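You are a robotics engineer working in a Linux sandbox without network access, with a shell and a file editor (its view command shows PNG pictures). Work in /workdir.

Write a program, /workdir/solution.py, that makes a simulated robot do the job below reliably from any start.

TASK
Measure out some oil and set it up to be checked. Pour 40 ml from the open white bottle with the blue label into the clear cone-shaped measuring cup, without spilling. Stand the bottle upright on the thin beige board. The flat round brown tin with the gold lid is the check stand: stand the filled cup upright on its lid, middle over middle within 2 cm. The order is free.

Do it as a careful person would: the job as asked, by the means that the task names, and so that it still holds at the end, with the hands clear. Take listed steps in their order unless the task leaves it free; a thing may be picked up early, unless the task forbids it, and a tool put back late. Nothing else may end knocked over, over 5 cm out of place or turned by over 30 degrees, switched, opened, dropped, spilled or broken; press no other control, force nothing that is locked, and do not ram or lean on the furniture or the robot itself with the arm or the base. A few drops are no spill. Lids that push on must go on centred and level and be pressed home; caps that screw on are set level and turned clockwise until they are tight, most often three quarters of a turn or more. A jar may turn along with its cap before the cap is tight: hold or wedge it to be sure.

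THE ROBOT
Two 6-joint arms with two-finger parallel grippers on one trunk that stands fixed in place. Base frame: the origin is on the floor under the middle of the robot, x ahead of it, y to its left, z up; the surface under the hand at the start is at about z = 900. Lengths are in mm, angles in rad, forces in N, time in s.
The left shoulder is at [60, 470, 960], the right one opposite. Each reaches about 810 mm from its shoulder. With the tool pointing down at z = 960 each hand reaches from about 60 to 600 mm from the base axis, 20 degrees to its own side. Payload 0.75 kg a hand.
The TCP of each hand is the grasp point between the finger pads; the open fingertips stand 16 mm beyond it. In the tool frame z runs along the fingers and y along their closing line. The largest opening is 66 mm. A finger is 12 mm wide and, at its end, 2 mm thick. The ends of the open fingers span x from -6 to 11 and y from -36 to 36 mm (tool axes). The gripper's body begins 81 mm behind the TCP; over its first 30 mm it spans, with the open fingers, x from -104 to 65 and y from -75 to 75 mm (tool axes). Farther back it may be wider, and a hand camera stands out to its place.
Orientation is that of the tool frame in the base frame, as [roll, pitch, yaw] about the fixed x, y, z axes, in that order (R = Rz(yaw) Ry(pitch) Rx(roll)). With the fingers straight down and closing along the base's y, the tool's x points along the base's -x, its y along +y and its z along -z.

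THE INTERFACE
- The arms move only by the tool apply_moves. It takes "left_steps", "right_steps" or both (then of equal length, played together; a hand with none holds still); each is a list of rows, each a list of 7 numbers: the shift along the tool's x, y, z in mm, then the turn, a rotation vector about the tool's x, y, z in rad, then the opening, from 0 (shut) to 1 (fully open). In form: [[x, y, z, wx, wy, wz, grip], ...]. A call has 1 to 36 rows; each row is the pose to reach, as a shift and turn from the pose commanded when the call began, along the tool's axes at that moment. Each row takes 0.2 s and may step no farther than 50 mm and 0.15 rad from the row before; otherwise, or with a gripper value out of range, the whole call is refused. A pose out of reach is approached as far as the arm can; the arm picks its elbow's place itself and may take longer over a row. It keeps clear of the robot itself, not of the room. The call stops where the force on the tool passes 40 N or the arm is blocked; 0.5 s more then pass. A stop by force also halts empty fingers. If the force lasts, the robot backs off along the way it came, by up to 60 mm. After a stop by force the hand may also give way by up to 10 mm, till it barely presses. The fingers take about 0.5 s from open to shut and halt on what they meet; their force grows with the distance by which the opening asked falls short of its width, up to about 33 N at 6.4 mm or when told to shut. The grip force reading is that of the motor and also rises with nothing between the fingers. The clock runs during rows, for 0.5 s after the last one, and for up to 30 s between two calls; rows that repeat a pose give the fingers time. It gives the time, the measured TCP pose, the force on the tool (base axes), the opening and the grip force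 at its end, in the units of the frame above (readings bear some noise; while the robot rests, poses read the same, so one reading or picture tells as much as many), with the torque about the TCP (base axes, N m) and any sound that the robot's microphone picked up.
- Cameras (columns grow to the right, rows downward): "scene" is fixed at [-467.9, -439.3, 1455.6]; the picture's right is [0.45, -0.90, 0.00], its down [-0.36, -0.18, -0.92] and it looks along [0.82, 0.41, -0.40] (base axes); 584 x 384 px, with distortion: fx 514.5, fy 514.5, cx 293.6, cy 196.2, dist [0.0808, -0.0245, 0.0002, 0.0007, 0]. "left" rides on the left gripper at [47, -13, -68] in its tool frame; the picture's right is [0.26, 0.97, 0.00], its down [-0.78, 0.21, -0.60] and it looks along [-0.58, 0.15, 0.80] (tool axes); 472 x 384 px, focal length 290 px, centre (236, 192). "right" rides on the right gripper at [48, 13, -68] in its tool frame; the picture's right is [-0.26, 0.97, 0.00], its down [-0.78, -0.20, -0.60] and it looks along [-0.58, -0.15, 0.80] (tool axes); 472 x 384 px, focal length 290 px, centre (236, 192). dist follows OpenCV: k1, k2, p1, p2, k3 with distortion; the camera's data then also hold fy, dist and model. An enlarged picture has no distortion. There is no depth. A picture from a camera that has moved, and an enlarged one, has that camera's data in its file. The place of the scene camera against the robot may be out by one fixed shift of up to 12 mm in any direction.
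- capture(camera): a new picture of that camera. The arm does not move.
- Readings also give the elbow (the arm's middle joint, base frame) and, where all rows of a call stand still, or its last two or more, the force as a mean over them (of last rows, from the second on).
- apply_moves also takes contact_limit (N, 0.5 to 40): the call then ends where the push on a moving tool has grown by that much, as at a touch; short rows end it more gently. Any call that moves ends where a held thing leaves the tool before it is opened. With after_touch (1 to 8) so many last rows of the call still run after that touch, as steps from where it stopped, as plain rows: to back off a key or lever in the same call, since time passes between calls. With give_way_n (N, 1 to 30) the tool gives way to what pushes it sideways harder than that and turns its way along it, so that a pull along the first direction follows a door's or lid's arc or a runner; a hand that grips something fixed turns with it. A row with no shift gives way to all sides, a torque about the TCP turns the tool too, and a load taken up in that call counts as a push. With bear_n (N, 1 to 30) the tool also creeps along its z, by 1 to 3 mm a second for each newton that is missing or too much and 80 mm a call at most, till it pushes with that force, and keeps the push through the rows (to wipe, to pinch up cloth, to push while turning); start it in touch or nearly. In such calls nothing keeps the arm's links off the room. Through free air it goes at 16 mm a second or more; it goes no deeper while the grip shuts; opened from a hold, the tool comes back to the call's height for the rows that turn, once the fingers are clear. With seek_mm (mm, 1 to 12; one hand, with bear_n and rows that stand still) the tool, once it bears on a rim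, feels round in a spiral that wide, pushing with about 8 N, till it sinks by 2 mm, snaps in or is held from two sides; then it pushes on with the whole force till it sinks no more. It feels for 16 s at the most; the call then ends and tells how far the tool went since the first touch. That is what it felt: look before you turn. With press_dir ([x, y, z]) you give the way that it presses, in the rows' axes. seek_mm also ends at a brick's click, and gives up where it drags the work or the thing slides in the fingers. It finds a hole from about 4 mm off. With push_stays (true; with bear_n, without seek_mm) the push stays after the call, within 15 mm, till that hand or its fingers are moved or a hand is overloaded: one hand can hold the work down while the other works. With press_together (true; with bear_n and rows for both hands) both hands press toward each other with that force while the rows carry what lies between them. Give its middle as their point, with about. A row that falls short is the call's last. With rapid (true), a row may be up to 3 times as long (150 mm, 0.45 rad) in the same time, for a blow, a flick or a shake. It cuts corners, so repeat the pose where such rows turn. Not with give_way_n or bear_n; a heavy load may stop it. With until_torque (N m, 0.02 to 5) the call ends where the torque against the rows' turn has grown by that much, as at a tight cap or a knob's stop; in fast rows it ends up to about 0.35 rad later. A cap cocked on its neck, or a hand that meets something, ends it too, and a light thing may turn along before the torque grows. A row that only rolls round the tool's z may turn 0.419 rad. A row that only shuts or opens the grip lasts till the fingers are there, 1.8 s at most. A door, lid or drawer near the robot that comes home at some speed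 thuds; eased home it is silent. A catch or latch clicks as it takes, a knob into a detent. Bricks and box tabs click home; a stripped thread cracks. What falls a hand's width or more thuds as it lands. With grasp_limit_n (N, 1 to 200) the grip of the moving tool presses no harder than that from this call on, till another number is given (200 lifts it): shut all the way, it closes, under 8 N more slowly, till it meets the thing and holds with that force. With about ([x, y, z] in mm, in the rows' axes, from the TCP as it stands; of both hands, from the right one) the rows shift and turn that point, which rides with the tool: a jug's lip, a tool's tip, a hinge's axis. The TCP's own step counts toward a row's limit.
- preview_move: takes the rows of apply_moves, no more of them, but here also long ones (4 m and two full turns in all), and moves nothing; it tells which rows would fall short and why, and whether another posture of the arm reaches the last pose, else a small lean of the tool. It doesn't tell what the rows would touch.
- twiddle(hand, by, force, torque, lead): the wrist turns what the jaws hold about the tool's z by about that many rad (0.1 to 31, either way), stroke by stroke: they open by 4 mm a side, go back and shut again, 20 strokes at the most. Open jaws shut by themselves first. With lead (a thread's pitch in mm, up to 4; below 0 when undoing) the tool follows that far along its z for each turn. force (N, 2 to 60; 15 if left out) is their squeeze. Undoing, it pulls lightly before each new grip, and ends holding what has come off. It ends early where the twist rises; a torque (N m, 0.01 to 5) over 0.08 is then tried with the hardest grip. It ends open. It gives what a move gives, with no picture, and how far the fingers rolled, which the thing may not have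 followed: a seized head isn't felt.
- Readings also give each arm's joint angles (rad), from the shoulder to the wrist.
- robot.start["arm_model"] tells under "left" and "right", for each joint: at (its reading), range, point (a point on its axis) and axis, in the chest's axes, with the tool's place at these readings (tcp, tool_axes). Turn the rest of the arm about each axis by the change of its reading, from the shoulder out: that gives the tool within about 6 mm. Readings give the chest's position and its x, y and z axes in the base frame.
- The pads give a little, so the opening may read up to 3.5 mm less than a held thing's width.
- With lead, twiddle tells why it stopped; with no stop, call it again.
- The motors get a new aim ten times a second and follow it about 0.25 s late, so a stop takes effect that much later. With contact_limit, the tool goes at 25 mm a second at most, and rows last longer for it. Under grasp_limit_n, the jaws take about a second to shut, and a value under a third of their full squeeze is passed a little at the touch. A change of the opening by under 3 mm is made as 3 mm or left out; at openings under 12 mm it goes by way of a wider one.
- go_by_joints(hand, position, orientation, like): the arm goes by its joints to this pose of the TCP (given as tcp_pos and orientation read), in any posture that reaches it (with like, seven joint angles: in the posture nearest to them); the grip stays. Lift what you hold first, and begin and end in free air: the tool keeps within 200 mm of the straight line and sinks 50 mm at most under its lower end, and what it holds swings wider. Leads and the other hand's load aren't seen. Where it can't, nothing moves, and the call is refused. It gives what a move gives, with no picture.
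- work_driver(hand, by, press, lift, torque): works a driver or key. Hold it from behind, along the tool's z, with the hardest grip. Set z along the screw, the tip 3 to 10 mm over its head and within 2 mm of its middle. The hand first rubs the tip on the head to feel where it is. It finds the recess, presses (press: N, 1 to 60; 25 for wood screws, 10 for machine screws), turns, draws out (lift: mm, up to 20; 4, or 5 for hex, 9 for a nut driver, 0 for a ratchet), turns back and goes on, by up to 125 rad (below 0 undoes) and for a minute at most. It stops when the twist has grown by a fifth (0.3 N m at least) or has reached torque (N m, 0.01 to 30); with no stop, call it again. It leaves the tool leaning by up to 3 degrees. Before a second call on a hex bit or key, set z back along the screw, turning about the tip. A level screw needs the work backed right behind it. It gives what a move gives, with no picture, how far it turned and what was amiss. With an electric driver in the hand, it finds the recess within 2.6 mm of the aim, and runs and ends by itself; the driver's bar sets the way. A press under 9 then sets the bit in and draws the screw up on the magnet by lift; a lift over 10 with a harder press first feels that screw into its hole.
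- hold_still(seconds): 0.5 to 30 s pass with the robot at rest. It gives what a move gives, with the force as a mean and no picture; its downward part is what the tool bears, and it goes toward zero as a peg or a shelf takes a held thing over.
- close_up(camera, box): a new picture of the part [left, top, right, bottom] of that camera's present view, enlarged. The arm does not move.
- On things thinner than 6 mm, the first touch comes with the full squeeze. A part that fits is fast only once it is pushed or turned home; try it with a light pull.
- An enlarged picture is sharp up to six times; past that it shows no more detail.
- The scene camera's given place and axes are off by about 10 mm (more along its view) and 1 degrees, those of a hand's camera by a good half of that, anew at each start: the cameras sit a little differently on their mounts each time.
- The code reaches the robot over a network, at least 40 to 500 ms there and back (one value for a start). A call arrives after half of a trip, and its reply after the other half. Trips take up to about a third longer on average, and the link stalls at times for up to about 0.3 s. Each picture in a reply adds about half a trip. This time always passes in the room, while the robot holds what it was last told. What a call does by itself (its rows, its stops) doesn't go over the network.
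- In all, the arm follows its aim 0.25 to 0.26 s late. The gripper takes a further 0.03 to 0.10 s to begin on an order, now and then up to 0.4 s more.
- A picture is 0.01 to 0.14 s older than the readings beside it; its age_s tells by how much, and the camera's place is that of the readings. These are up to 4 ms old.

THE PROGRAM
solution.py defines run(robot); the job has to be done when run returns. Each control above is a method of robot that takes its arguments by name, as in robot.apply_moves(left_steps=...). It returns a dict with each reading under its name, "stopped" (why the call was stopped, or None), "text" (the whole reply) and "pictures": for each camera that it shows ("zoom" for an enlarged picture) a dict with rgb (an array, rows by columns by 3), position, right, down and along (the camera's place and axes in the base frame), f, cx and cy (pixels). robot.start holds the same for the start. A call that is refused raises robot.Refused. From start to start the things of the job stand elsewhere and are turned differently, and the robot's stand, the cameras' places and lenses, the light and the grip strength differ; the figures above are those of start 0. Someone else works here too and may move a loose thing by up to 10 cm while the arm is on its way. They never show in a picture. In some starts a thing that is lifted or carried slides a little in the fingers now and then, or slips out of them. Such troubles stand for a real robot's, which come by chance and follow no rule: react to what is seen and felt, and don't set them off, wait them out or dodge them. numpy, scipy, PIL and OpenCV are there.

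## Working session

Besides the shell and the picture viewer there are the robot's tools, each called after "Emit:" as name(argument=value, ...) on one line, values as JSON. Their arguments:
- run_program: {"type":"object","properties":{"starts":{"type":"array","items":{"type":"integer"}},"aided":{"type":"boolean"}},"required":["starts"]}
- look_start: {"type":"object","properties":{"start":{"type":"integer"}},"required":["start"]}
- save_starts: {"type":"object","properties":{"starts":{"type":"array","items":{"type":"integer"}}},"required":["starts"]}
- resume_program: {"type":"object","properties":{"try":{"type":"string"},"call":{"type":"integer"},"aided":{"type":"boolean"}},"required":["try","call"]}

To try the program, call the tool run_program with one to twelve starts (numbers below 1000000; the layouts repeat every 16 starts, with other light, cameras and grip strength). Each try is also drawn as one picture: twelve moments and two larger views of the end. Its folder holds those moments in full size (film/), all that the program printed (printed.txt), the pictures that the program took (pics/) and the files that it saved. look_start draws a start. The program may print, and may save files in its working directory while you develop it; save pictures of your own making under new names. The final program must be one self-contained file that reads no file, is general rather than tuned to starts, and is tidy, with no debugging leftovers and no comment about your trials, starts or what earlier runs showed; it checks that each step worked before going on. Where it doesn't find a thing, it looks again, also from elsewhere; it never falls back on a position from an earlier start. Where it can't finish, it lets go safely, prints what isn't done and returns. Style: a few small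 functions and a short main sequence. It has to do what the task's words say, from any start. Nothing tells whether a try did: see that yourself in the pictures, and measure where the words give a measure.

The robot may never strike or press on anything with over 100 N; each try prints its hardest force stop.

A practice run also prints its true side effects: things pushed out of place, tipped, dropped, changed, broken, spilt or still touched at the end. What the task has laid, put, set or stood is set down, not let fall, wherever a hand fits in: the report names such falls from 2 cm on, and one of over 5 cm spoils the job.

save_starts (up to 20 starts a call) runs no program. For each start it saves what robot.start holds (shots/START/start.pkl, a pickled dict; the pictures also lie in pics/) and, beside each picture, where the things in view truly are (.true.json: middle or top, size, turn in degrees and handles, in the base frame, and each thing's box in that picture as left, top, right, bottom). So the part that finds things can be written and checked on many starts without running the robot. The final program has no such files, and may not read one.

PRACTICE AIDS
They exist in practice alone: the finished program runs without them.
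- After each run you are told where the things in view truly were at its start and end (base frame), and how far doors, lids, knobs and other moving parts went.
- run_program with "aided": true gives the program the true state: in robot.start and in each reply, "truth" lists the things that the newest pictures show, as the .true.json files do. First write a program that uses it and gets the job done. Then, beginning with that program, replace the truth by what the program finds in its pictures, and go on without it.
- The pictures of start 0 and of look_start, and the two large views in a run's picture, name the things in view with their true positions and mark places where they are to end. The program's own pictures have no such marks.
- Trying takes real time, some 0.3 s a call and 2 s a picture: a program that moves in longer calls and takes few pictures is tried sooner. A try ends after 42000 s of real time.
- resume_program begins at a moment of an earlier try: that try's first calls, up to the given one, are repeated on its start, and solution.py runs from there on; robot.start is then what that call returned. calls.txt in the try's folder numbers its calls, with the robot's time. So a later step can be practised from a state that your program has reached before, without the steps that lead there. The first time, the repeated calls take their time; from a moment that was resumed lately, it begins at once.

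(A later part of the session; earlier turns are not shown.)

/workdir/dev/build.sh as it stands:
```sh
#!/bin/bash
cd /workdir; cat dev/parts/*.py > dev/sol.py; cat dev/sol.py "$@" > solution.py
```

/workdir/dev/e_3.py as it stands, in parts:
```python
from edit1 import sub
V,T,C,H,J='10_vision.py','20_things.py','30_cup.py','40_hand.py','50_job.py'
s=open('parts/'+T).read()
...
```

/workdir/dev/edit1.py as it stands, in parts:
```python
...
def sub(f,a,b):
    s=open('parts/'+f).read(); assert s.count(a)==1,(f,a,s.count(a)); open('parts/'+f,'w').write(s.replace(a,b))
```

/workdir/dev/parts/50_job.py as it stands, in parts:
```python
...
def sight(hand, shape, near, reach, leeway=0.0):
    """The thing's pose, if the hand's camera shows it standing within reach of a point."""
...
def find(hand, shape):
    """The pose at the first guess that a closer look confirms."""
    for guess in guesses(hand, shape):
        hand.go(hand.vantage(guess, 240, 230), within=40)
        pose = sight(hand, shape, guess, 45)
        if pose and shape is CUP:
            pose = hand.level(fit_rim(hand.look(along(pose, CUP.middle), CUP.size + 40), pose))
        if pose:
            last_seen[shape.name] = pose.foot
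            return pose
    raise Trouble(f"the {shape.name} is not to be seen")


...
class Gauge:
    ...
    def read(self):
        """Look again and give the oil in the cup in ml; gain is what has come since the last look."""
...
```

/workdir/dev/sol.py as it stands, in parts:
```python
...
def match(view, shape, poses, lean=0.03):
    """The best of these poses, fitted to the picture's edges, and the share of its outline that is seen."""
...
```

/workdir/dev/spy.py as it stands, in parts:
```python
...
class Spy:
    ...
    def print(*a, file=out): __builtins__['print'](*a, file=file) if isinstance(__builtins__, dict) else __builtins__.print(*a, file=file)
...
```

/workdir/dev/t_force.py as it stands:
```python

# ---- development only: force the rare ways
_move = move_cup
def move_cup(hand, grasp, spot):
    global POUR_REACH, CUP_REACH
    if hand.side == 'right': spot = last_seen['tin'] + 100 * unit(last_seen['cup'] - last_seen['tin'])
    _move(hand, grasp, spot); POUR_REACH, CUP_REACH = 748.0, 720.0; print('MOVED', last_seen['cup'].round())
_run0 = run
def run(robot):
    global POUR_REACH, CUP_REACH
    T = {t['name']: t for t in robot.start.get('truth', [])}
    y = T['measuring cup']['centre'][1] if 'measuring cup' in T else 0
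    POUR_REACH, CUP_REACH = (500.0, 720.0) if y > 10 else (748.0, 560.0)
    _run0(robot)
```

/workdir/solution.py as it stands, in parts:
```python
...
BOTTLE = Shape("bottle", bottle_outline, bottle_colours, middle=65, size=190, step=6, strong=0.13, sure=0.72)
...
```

```bash
cd /workdir; cat > dev/botfind.py <<'E'
import glob,re,numpy as np
good=[];bad=[]
for f in sorted(glob.glob('/workdir/runs/03*_start*/detail.txt')+glob.glob('/workdir/runs/02[6-9]_start*/detail.txt')):
    for l in open(f):
        m=re.match(r'\s*(\d+)\s+\S+ (\S+) bottle (\S+) \[(.*?)\] err \[(.*?)\] tilt (\S+)',l)
        if m and 'find' in m[2]:
            e=np.array(m[5].split(),float); s=float(m[3])
            if np.isnan(e).any(): continue
            (good if np.linalg.norm(e[:2])<45 else bad).append((s,f.split('/')[-2],m[1],m[2],e.round(),m[6]))
print(len(good),len(bad))
print('lowest good'); [print(g) for g in sorted(good,key=lambda g:g[0])[:14] if '039_start143' not in g[1]]
print(sorted([g[0] for g in good if '039_start143' in g[1]]))
print('highest bad'); [print(g) for g in sorted(bad,key=lambda g:-g[0])[:10]]
E
python3 dev/botfind.py; ls runs | tail -8; grep -n "take" runs/039_start143/detail.txt | head -30
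```

```text
224 163
lowest good
(0.07, '026_start12', '16', 'measure_out/take/find/sight', array([-6.,  3., -4.]), '1.7')
(0.11, '026_start52', '14', 'measure_out/take/find/sight', array([-28.,  34.,  10.]), '1.7')
(0.12, '026_start49', '354', 'stand_bottle/take/find/sight', array([-44.,   6.,  12.]), '0.4')
(0.18, '026_start49', '446', 'stand_bottle/take/find/sight', array([-44.,   5.,  12.]), '1.0')
(0.21, '026_start49', '308', 'stand_bottle/take/find/sight', array([-31.,  -8.,   3.]), '2.5')
(0.23, '026_start49', '492', 'stand_bottle/take/find/sight', array([-33.,  -3.,  -7.]), '1.2')
(0.25, '035_start80', '16', 'measure_out/take/find/sight', array([ 41.,  12., -33.]), '2.0')
(0.27, '026_start49', '436', 'stand_bottle/take/find/sight', array([-30.,  -9.,  20.]), '1.3')
(0.29, '026_start49', '482', 'stand_bottle/take/find/sight', array([-24.,  -2.,  16.]), '1.3')
(0.3, '026_start49', '390', 'stand_bottle/take/find/sight', array([-30.,  -9.,  20.]), '0.6')
(0.32, '026_start49', '290', 'stand_bottle/take/find/sight', array([-4.,  3.,  9.]), '1.3')
(0.32, '026_start49', '298', 'stand_bottle/take/find/sight', array([-18.,   1.,  16.]), '2.1')
(0.32, '026_start49', '344', 'stand_bottle/take/find/sight', array([-23.,  -2.,  15.]), '1.7')
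(0.32, '039_start148', '17', 'measure_out/take/find/sight', array([ 20.,  10., -25.]), '3.4')
[0.58, 0.58, 0.58, 0.58, 0.58, 0.58, 0.6, 0.61, 0.61, 0.61, 0.61, 0.61, 0.61, 0.61, 0.61, 0.62, 0.62, 0.62, 0.62, 0.62, 0.62, 0.62, 0.62, 0.62, 0.62, 0.62, 0.62, 0.62, 0.62, 0.64, 0.64, 0.64, 0.64, 0.64, 0.64, 0.65, 0.65, 0.65, 0.65, 0.65, 0.65, 0.65, 0.65, 0.65, 0.65, 0.65, 0.65, 0.65, 0.65, 0.65, 0.67, 0.67, 0.68, 0.68, 0.69, 0.71, 0.86, 0.92]
highest bad
(0.69, '026_start49', '472', 'stand_bottle/take/find/sight', array([ 122., -331.,   54.]), '7.6')
(0.62, '026_start49', '380', 'stand_bottle/take/find/sight', array([ 123., -330.,   52.]), '6.2')
(0.62, '026_start49', '426', 'stand_bottle/take/find/sight', array([ 130., -331.,   46.]), '7.2')
(0.55, '026_start49', '294', 'stand_bottle/take/find/sight', array([  24., -270.,   22.]), '10.4')
(0.55, '026_start49', '432', 'stand_bottle/take/find/sight', array([  21., -270.,   18.]), '8.6')
(0.55, '026_start49', '476', 'stand_bottle/take/find/sight', array([ 134., -325.,   29.]), '6.7')
(0.54, '026_start49', '384', 'stand_bottle/take/find/sight', array([ 115., -324.,   42.]), '6.0')
(0.52, '026_start49', '248', 'stand_bottle/take/find/sight', array([  55., -266.,   20.]), '7.3')
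(0.52, '026_start49', '292', 'stand_bottle/take/find/sight', array([ 120., -329.,   43.]), '5.1')
(0.52, '026_start49', '386', 'stand_bottle/take/find/sight', array([  19., -269.,   20.]), '10.6')
037_start124
038_start123
038_start133
038_start135
038_start139
039_start143
039_start148
039_start149
8: 17   29.6 measure_out/take/find/sight bottle 0.86 [ 434.7 -107.7  904.5] err [-2.3 -6.7  4.5] tilt 1.6
9: 19   31.8 measure_out/take/find/sight bottle 0.92 [ 436.7 -108.6  897.7] err [-0.3 -7.6 -2.3] tilt 1.1
10: 21   34.9 measure_out/take/sight bottle 0.98 [ 429.9 -108.1  900. ] err [-7.1 -7.1 -0. ] tilt 4.9
11: 23   37.1 measure_out/take/sight bottle 0.96 [ 439.3 -104.5  905.2] err [ 2.3 -3.5  5.2] tilt 0.2
12: 25   38.9 measure_out/take/sight bottle 0.98 [ 440.2 -102.4  904.2] err [ 3.2 -1.4  4.2] tilt 0.9
13: 27   40.9 measure_out/take/sight bottle 0.98 [ 437.9 -102.6  902.9] err [ 0.9 -1.6  2.9] tilt 0.2
14: 29   42.9 measure_out/take/sight bottle 0.95 [ 438.3 -101.8  903.1] err [ 1.3 -0.8  3.1] tilt 0.5
15: 34   49.8 measure_out/take/check_hold bottle 0.84 [438.4 -99.6 943. ] err [-0.6  1.4  3. ] tilt 1.2
32: 69   97.9 measure_out/pour/fetch_cup/move_cup/move_cup/take/find/sight cup 1.13 [433.4  34.5 897.9] err [ 4.4  6.5 -2.1] tilt 0.9
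33: 70   97.9 measure_out/pour/fetch_cup/move_cup/move_cup/take/find cup 1.00 [435.3  35.8 897. ] err [ 6.3  7.8 -3. ] tilt 1.0
34: 72  102.0 measure_out/pour/fetch_cup/move_cup/move_cup/take/line_up cup 1.14 [422.2  24.6 892.8] err [-6.8 -3.4 -7.2] tilt 1.4
35: 74  104.4 measure_out/pour/fetch_cup/move_cup/move_cup/take/line_up cup 0.93 [426.6  23.9 892.1] err [-2.4 -4.1 -7.9] tilt 1.4
36: 76  106.7 measure_out/pour/fetch_cup/move_cup/move_cup/take/line_up cup 0.98 [424.7  25.4 893. ] err [-4.3 -2.6 -7. ] tilt 1.4
37: 79  110.0 measure_out/pour/fetch_cup/move_cup/move_cup/take/line_up cup 0.98 [427.3  25.6 893. ] err [-1.7 -2.4 -7. ] tilt 1.1
38: 82  113.5 measure_out/pour/fetch_cup/move_cup/move_cup/take/line_up cup 0.82 [426.6  26.1 892.5] err [-2.4 -1.9 -7.5] tilt 1.3
40:120  163.3 measure_out/pour/fetch_cup/take/find/sight bottle 0.71 [ 333.6 -392.6  911.7] err [ 4.6 -4.6  5.7] tilt 3.5
41:122  165.7 measure_out/pour/fetch_cup/take/find/sight bottle 0.62 [ 349.5 -392.2  871.7] err [ 20.5  -4.2 -34.3] tilt 7.5
42:124  168.2 measure_out/pour/fetch_cup/take/find/sight bottle 0.64 [ 334.6 -392.   909.4] err [ 5.6 -4.   3.4] tilt 2.9
43:126  170.8 measure_out/pour/fetch_cup/take/find/sight bottle 0.65 [ 333.  -389.4  915.1] err [ 4.  -1.4  9.1] tilt 3.5
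44:128  173.5 measure_out/pour/fetch_cup/take/find/sight bottle 0.62 [ 336.6 -392.5  909.2] err [ 7.6 -4.5  3.2] tilt 3.9
45:130  176.1 measure_out/pour/fetch_cup/take/find/sight bottle 0.62 [ 337.1 -399.9  904.9] err [  8.1 -11.9  -1.1] tilt 4.0
46:132  178.8 measure_out/pour/fetch_cup/take/find/sight bottle 0.68 [ 334.1 -392.1  909.4] err [ 5.1 -4.1  3.4] tilt 2.8
47:134  182.3 measure_out/pour/fetch_cup/take/find/sight bottle 0.19 [411.3 -58.2 889. ] err [ 82.3 329.8 -17. ] tilt 0.2
48:136  185.1 measure_out/pour/fetch_cup/take/find/sight bottle 0.38 [ 582.3 -251.1  870. ] err [253.3 136.9 -36. ] tilt 6.2
49:138  188.2 measure_out/pour/fetch_cup/take/find/sight bottle 0.20 [251.9 -81.7 961.4] err [-77.1 306.3  55.4] tilt 0.1
50:140  190.6 measure_out/pour/fetch_cup/take/find/sight bottle 0.22 [296.9 -62.4 960. ] err [-32.1 325.6  54. ] tilt 0.3
51:142  194.3 measure_out/pour/fetch_cup/take/find/sight bottle 0.42 [ 628.8 -392.4  879.8] err [299.8  -4.4 -26.2] tilt 2.0
52:144  197.3 measure_out/pour/fetch_cup/take/find/sight bottle 0.33 [ 600.6 -327.6  952.7] err [271.6  60.4  46.7] tilt 2.2
53:146  201.1 measure_out/pour/fetch_cup/take/find/sight bottle 0.22 [272.8  40.7 957. ] err [-56.2 428.7  51. ] tilt 0.8
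54:148  203.6 measure_out/pour/fetch_cup/take/find/sight bottle 0.25 [322.2  52.5 951.4] err [ -6.8 440.5  45.4] tilt 0.9
```

```bash
cd /workdir; sed -i "s/02\[6-9\]/02[7-9]/" dev/botfind.py; python3 dev/botfind.py | cut -c1-150; cd dev; python3 show.py 2 1.3 039_start143:120,122 >/dev/null 2>&1; cat show.py | head -40
```

```text
190 76
lowest good
(0.25, '035_start80', '16', 'measure_out/take/find/sight', array([ 41.,  12., -33.]), '2.0')
(0.32, '039_start148', '17', 'measure_out/take/find/sight', array([ 20.,  10., -25.]), '3.4')
(0.39, '030_start60', '16', 'measure_out/take/find/sight', array([ 29.,  -6., -36.]), '4.0')
(0.4, '032_start68', '16', 'measure_out/take/find/sight', array([  6.,   2., -14.]), '3.1')
(0.48, '034_start76', '18', 'measure_out/take/find/sight', array([  2., -21.,   2.]), '0.4')
(0.52, '037_start124', '17', 'measure_out/take/find/sight', array([  3., -18.,   1.]), '1.1')
[0.58, 0.58, 0.58, 0.58, 0.58, 0.58, 0.6, 0.61, 0.61, 0.61, 0.61, 0.61, 0.61, 0.61, 0.61, 0.62, 0.62, 0.62, 0.62, 0.62, 0.62, 0.62, 0.62, 0.62, 0.62, 
highest bad
(0.46, '039_start143', '201', 'measure_out/take/find/sight', array([285.,   3., -39.]), '2.4')
(0.46, '039_start143', '248', 'measure_out/take/find/sight', array([283.,   2., -34.]), '2.6')
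(0.44, '039_start143', '295', 'measure_out/take/find/sight', array([285.,   3., -36.]), '3.0')
(0.43, '039_start143', '342', 'measure_out/take/find/sight', array([286.,   2., -40.]), '2.9')
(0.43, '039_start143', '389', 'measure_out/take/find/sight', array([288.,   4., -36.]), '2.8')
(0.43, '039_start143', '391', 'measure_out/take/find/sight', array([245., 141., -59.]), '8.4')
(0.43, '039_start143', '436', 'measure_out/take/find/sight', array([291.,   4., -41.]), '2.7')
(0.43, '039_start143', '483', 'measure_out/take/find/sight', array([286.,   5., -37.]), '3.4')
(0.42, '039_start143', '142', 'measure_out/pour/fetch_cup/take/find/sight', array([300.,  -4., -26.]), '2.0')
(0.39, '039_start143', '477', 'measure_out/take/find/sight', array([240., 139., -57.]), '5.5')
import sys; from tools import *
# show.py cols scale RUN:i,j,k ...
ims=[]
for a in sys.argv[3:]:
    n,ii=a.split(':'); R=Run(n); ims+=[R.show(int(i.rstrip('p')),plain=i.endswith('p')) for i in ii.split(',')]
sheet(ims,int(sys.argv[1]),sc=float(sys.argv[2]))
```

View /workdir/dev/v.png

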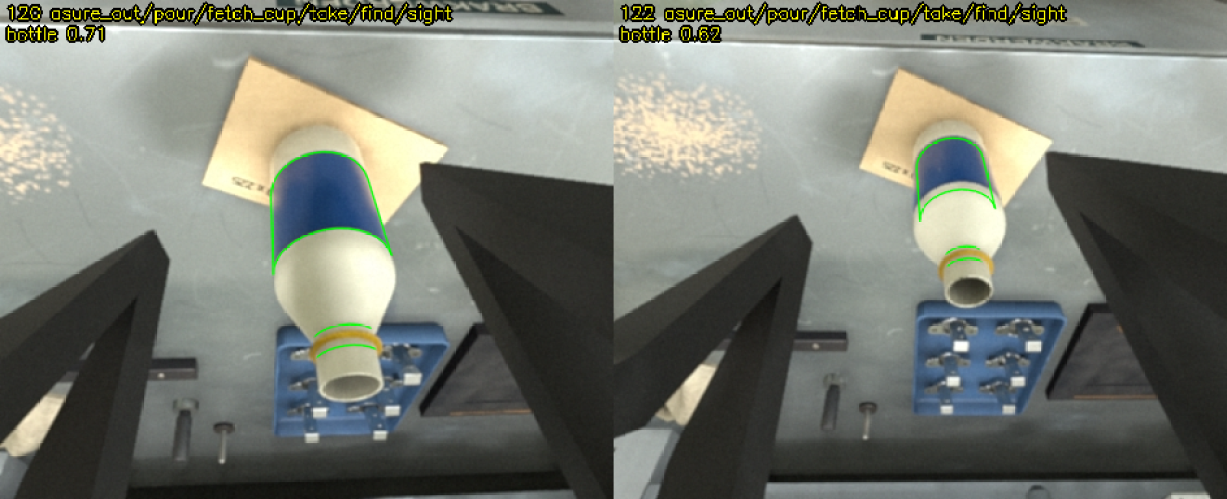

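```bash
cd /workdir/dev; python3 - <<'E'
from edit1 import sub
sub('50_job.py', "        pose = sight(hand, shape, guess, 45)\n", "        pose = sight(hand, shape, guess, 45, leeway=0.15 if shape is BOTTLE else 0)  # gloss can hide the label's sides\n")
E
cd ..; dev/build.sh dev/t_force.py dev/spy.py; python3 -c "import ast;ast.parse(open('solution.py').read())"
```

```text
(no output)
```

Emit:
run_program(starts=[143,159], aided=true)

```text
start 143: the program ran to its end; ended at 546 s after 427 calls; force stops 0; side effects: none; picture: runs/040_start143/film.png
truly, at the start (base frame, mm): oil bottle middle [437.0, -101.0, 979.0], turned 148.0 degrees; measuring cup middle [429.0, 28.0, 938.0], turned -165.0 degrees; batch board middle [331.0, -383.0, 903.0], turned -113.0 degrees; wax tin middle [440.0, 239.0, 914.0], turned -141.0 degrees; lid middle [300.0, -80.0, 908.0], turned -90.0 degrees; hinge arm middle [547.0, -279.0, 940.0], turned to -0.0 degrees (shut 0.0, open 100.0); door panel middle [644.0, 378.0, 963.0], turned -90.0 degrees; door panel middle [644.0, 381.0, 945.0], turned -91.0 degrees; door panel middle [645.0, 387.0, 927.0], turned -89.0 degrees; cup hinge middle [565.0, -278.0, 910.0], turned -88.0 degrees; hinge arm middle [547.0, -361.0, 940.0], turned to -0.0 degrees (shut 0.0, open 100.0); door panel middle [645.0, 390.0, 909.0], turned -90.0 degrees
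truly, at the end (base frame, mm): oil bottle middle [336.0, -386.0, 985.0], turned 120.0 degrees; measuring cup middle [437.0, 238.0, 966.0], turned -149.0 degrees; batch board middle [331.0, -383.0, 903.0], turned -113.0 degrees; wax tin middle [440.0, 239.0, 914.0], turned -141.0 degrees; lid middle [300.0, -80.0, 908.0], turned -90.0 degrees; door panel middle [644.0, 378.0, 963.0], turned -90.0 degrees; door panel middle [644.0, 381.0, 945.0], turned -91.0 degrees; door panel middle [645.0, 387.0, 927.0], turned -89.0 degrees; door panel middle [645.0, 390.0, 909.0], turned -90.0 degrees; bored door panel middle [640.0, -15.0, 909.0], turned -89.0 degrees; hinge arm middle [547.0, -279.0, 940.0], turned to -0.0 degrees (shut 0.0, open 100.0); cup hinge middle [565.0, -278.0, 910.0], turned -88.0 degrees; counter reset button middle [804.0, 300.0, 1175.0], slid to -0.0 (shut 0.0, open 5.0); first head switch middle [799.0, 225.0, 1085.0], turned to 90.0 degrees (shut 0.0, open 90.0); motor stop button middle [804.0, 300.0, 1085.0], slid to -0.0 (shut 0.0, open 5.0); second head switch middle [799.0, 165.0, 1085.0], turned to 90.0 degrees (shut 0.0, open 90.0)
truly, parts that move: hinge arm turns from 0 (shut) to 100 (open) degrees: -0 at the start, -0 to -0 on the way, -0 at the end; hinge arm turns from 0 (shut) to 100 (open) degrees: -0 at the start, -0 to -0 on the way, -0 at the end; hinge arm turns from 0 (shut) to 100 (open) degrees: -0 at the start, -0 to -0 on the way, -0 at the end; hinge arm turns from 0 (shut) to 100 (open) degrees: -0 at the start, -0 to -0 on the way, -0 at the end; hinge arm turns from 0 (shut) to 100 (open) degrees: -0 at the start, -0 to -0 on the way, -0 at the end; air valve lever turns from 0 (shut) to 90 (open) degrees: 90 at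 the start, 90 to 90 on the way, 90 at the end; emergency stop button slides from 0 (shut) to 12 (open) mm: 0 at the start, 0 to 0 on the way, 0 at the end; pressure knob turns from 0 (shut) to 180 (open) degrees: 120 at the start, 120 to 120 on the way, 120 at the end
67 The bottle stands on the board, 6 mm from its middle.
118 MOVED [432. -48. 899.]
277 The cup holds 39 ml.
306 The bottle stands on the board, 7 mm from its middle.
336 Trouble: the cup has slipped.
427 The cup stands on the tin, 3 mm from its middle.

start 159: the program ran to its end; ended at 342 s after 367 calls; force stops 0; side effects: none; picture: runs/040_start159/film.png
truly, at the start (base frame, mm): oil bottle middle [437.0, -101.0, 979.0], turned 148.0 degrees; measuring cup middle [429.0, 28.0, 938.0], turned -165.0 degrees; batch board middle [331.0, -383.0, 903.0], turned -113.0 degrees; wax tin middle [440.0, 239.0, 914.0], turned -141.0 degrees; lid middle [300.0, -80.0, 908.0], turned -90.0 degrees; hinge arm middle [547.0, -279.0, 940.0], turned to -0.0 degrees (shut 0.0, open 100.0); hinge arm middle [547.0, -361.0, 940.0], turned to -0.0 degrees (shut 0.0, open 100.0); cup hinge middle [565.0, -278.0, 910.0], turned -88.0 degrees; hinge arm middle [625.0, -279.0, 940.0], turned to -0.0 degrees (shut 0.0, open 100.0); door panel middle [644.0, 378.0, 963.0], turned -90.0 degrees; cup hinge middle [565.0, -362.0, 910.0], turned -93.0 degrees; door panel middle [644.0, 381.0, 945.0], turned -91.0 degrees; door panel middle [645.0, 387.0, 927.0], turned -89.0 degrees; hinge arm middle [625.0, -362.0, 940.0], turned to -0.0 degrees (shut 0.0, open 100.0); cup hinge middle [643.0, -278.0, 910.0], turned -86.0 degrees; door panel middle [645.0, 390.0, 909.0], turned -90.0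 degrees
truly, at the end (base frame, mm): oil bottle middle [331.0, -385.0, 985.0], turned 120.0 degrees; measuring cup middle [432.0, 235.0, 966.0], turned -149.0 degrees; batch board middle [331.0, -383.0, 903.0], turned -112.0 degrees; wax tin middle [440.0, 239.0, 914.0], turned -141.0 degrees; lid middle [300.0, -80.0, 908.0], turned -90.0 degrees; door panel middle [644.0, 378.0, 963.0], turned -90.0 degrees; door panel middle [644.0, 381.0, 945.0], turned -91.0 degrees; door panel middle [645.0, 387.0, 927.0], turned -89.0 degrees; bored door panel middle [640.0, -15.0, 909.0], turned -89.0 degrees; door panel middle [645.0, 390.0, 909.0], turned -90.0 degrees; hinge arm middle [547.0, -279.0, 940.0], turned to -0.0 degrees (shut 0.0, open 100.0); cup hinge middle [565.0, -278.0, 910.0], turned -88.0 degrees; counter reset button middle [804.0, 300.0, 1175.0], slid to -0.0 (shut 0.0, open 5.0); first head switch middle [799.0, 225.0, 1085.0], turned to 90.0 degrees (shut 0.0, open 90.0); motor stop button middle [804.0, 300.0, 1085.0], slid to -0.0 (shut 0.0, open 5.0)
truly, parts that move: hinge arm turns from 0 (shut) to 100 (open) degrees: -0 at the start, -0 to -0 on the way, -0 at the end; hinge arm turns from 0 (shut) to 100 (open) degrees: -0 at the start, -0 to -0 on the way, -0 at the end; hinge arm turns from 0 (shut) to 100 (open) degrees: -0 at the start, -0 to -0 on the way, -0 at the end; hinge arm turns from 0 (shut) to 100 (open) degrees: -0 at the start, -0 to -0 on the way, -0 at the end; hinge arm turns from 0 (shut) to 100 (open) degrees: -0 at the start, -0 to -0 on the way, -0 at the end; air valve lever turns from 0 (shut) to 90 (open) degrees: 90 at the start, 90 to 90 on the way, 90 at the end; emergency stop button slides from 0 (shut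) to 12 (open) mm: 0 at the start, 0 to 0 on the way, 0 at the end; hinge arm turns from 0 (shut) to 100 (open) degrees: -0 at the start, -0 to -0 on the way, -0 at the end
70 The bottle stands on the board, 4 mm from its middle.
120 MOVED [432. -50. 898.]
281 The cup holds 39 ml.
308 The bottle stands on the board, 4 mm from its middle.
367 The cup stands on the tin, 8 mm from its middle.
```

```bash
cd /workdir; ls runs | grep -E "start(107|27|11|43|59|75|91)$"; dev/build.sh dev/spy.py; cat runs/036_start107/printed.txt | head -20
```

```text
018_start27
022_start11
030_start59
031_start59
033_start75
034_start91
036_start107
037_start107
Trouble: it found no way there; nothing moved.
Trouble: the bottle has slipped out of the fingers.
Trouble: it found no way there; nothing moved.
Trouble: the bottle has slipped out of the fingers.
Trouble: it found no way there; nothing moved.
Trouble: it found no way there; nothing moved.
Trouble: the bottle has slipped out of the fingers.
Trouble: the bottle has slipped.
Not done: pour 40 ml of oil into the cup.
Not done: stand the bottle on the board.
Not done: stand the cup on the tin.
```

```bash
cd /workdir; cat runs/037_start107/printed.txt | head -20; ls runs/037_start107 runs/036_start107
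```

```text
0 FORCE 748.0 720.0
168 The cup holds 40 ml.
196 The bottle stands on the board, 4 mm from its middle.
222 Trouble: the cup has slipped.
303 The cup stands on the tin, 2 mm from its middle.
runs/036_start107:
calls.txt
film
film.png
pics
printed.txt
solution.py

runs/037_start107:
calls.txt
detail.txt
film
film.png
log.pkl
pics
printed.txt
solution.py
```

```bash
cd /workdir; dev/build.sh; (python3 -m pyflakes solution.py 2>&1 || true) | head; python3 - <<'E'
import ast,re,builtins
src=open('/workdir/solution.py').read(); t=ast.parse(src)
defs=[n.name for n in ast.walk(t) if isinstance(n,(ast.FunctionDef,ast.ClassDef))]+[x.id for n in t.body if isinstance(n,ast.Assign) for tg in n.targets for x in ast.walk(tg) if isinstance(x,ast.Name)]
print('unused:',[d for d in defs if len(re.findall(r'\b'+d+r'\b',src))<2])
bound={x.id for x in ast.walk(t) if isinstance(x,ast.Name) and isinstance(x.ctx,ast.Store)}|{a.arg for a in ast.walk(t) if isinstance(a,ast.arg)}|set(defs)|set(dir(builtins))|{(a.asname or a.name) for n in ast.walk(t) if isinstance(n,(ast.Import,ast.ImportFrom)) for a in n.names}|{h.name for h in ast.walk(t) if isinstance(h,ast.ExceptHandler)}
print('undefined:',{x.id for x in ast.walk(t) if isinstance(x,ast.Name)}-bound)
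print('longest',max(map(len,src.splitlines())), 'lines',len(src.splitlines()))
E
grep -nE "truth|open\(|pickle|start [0-9]|run [0-9]|debug" solution.py; cp solution.py dev/solution_041.py; cp -r dev/parts dev/parts_041; md5sum solution.py
```

```text
python3.13: No module named pyflakes
unused: []
undefined: set()
longest 125 lines 1008
6535fad5d1c3cd15cbe755c8ea98adc5  solution.py
```

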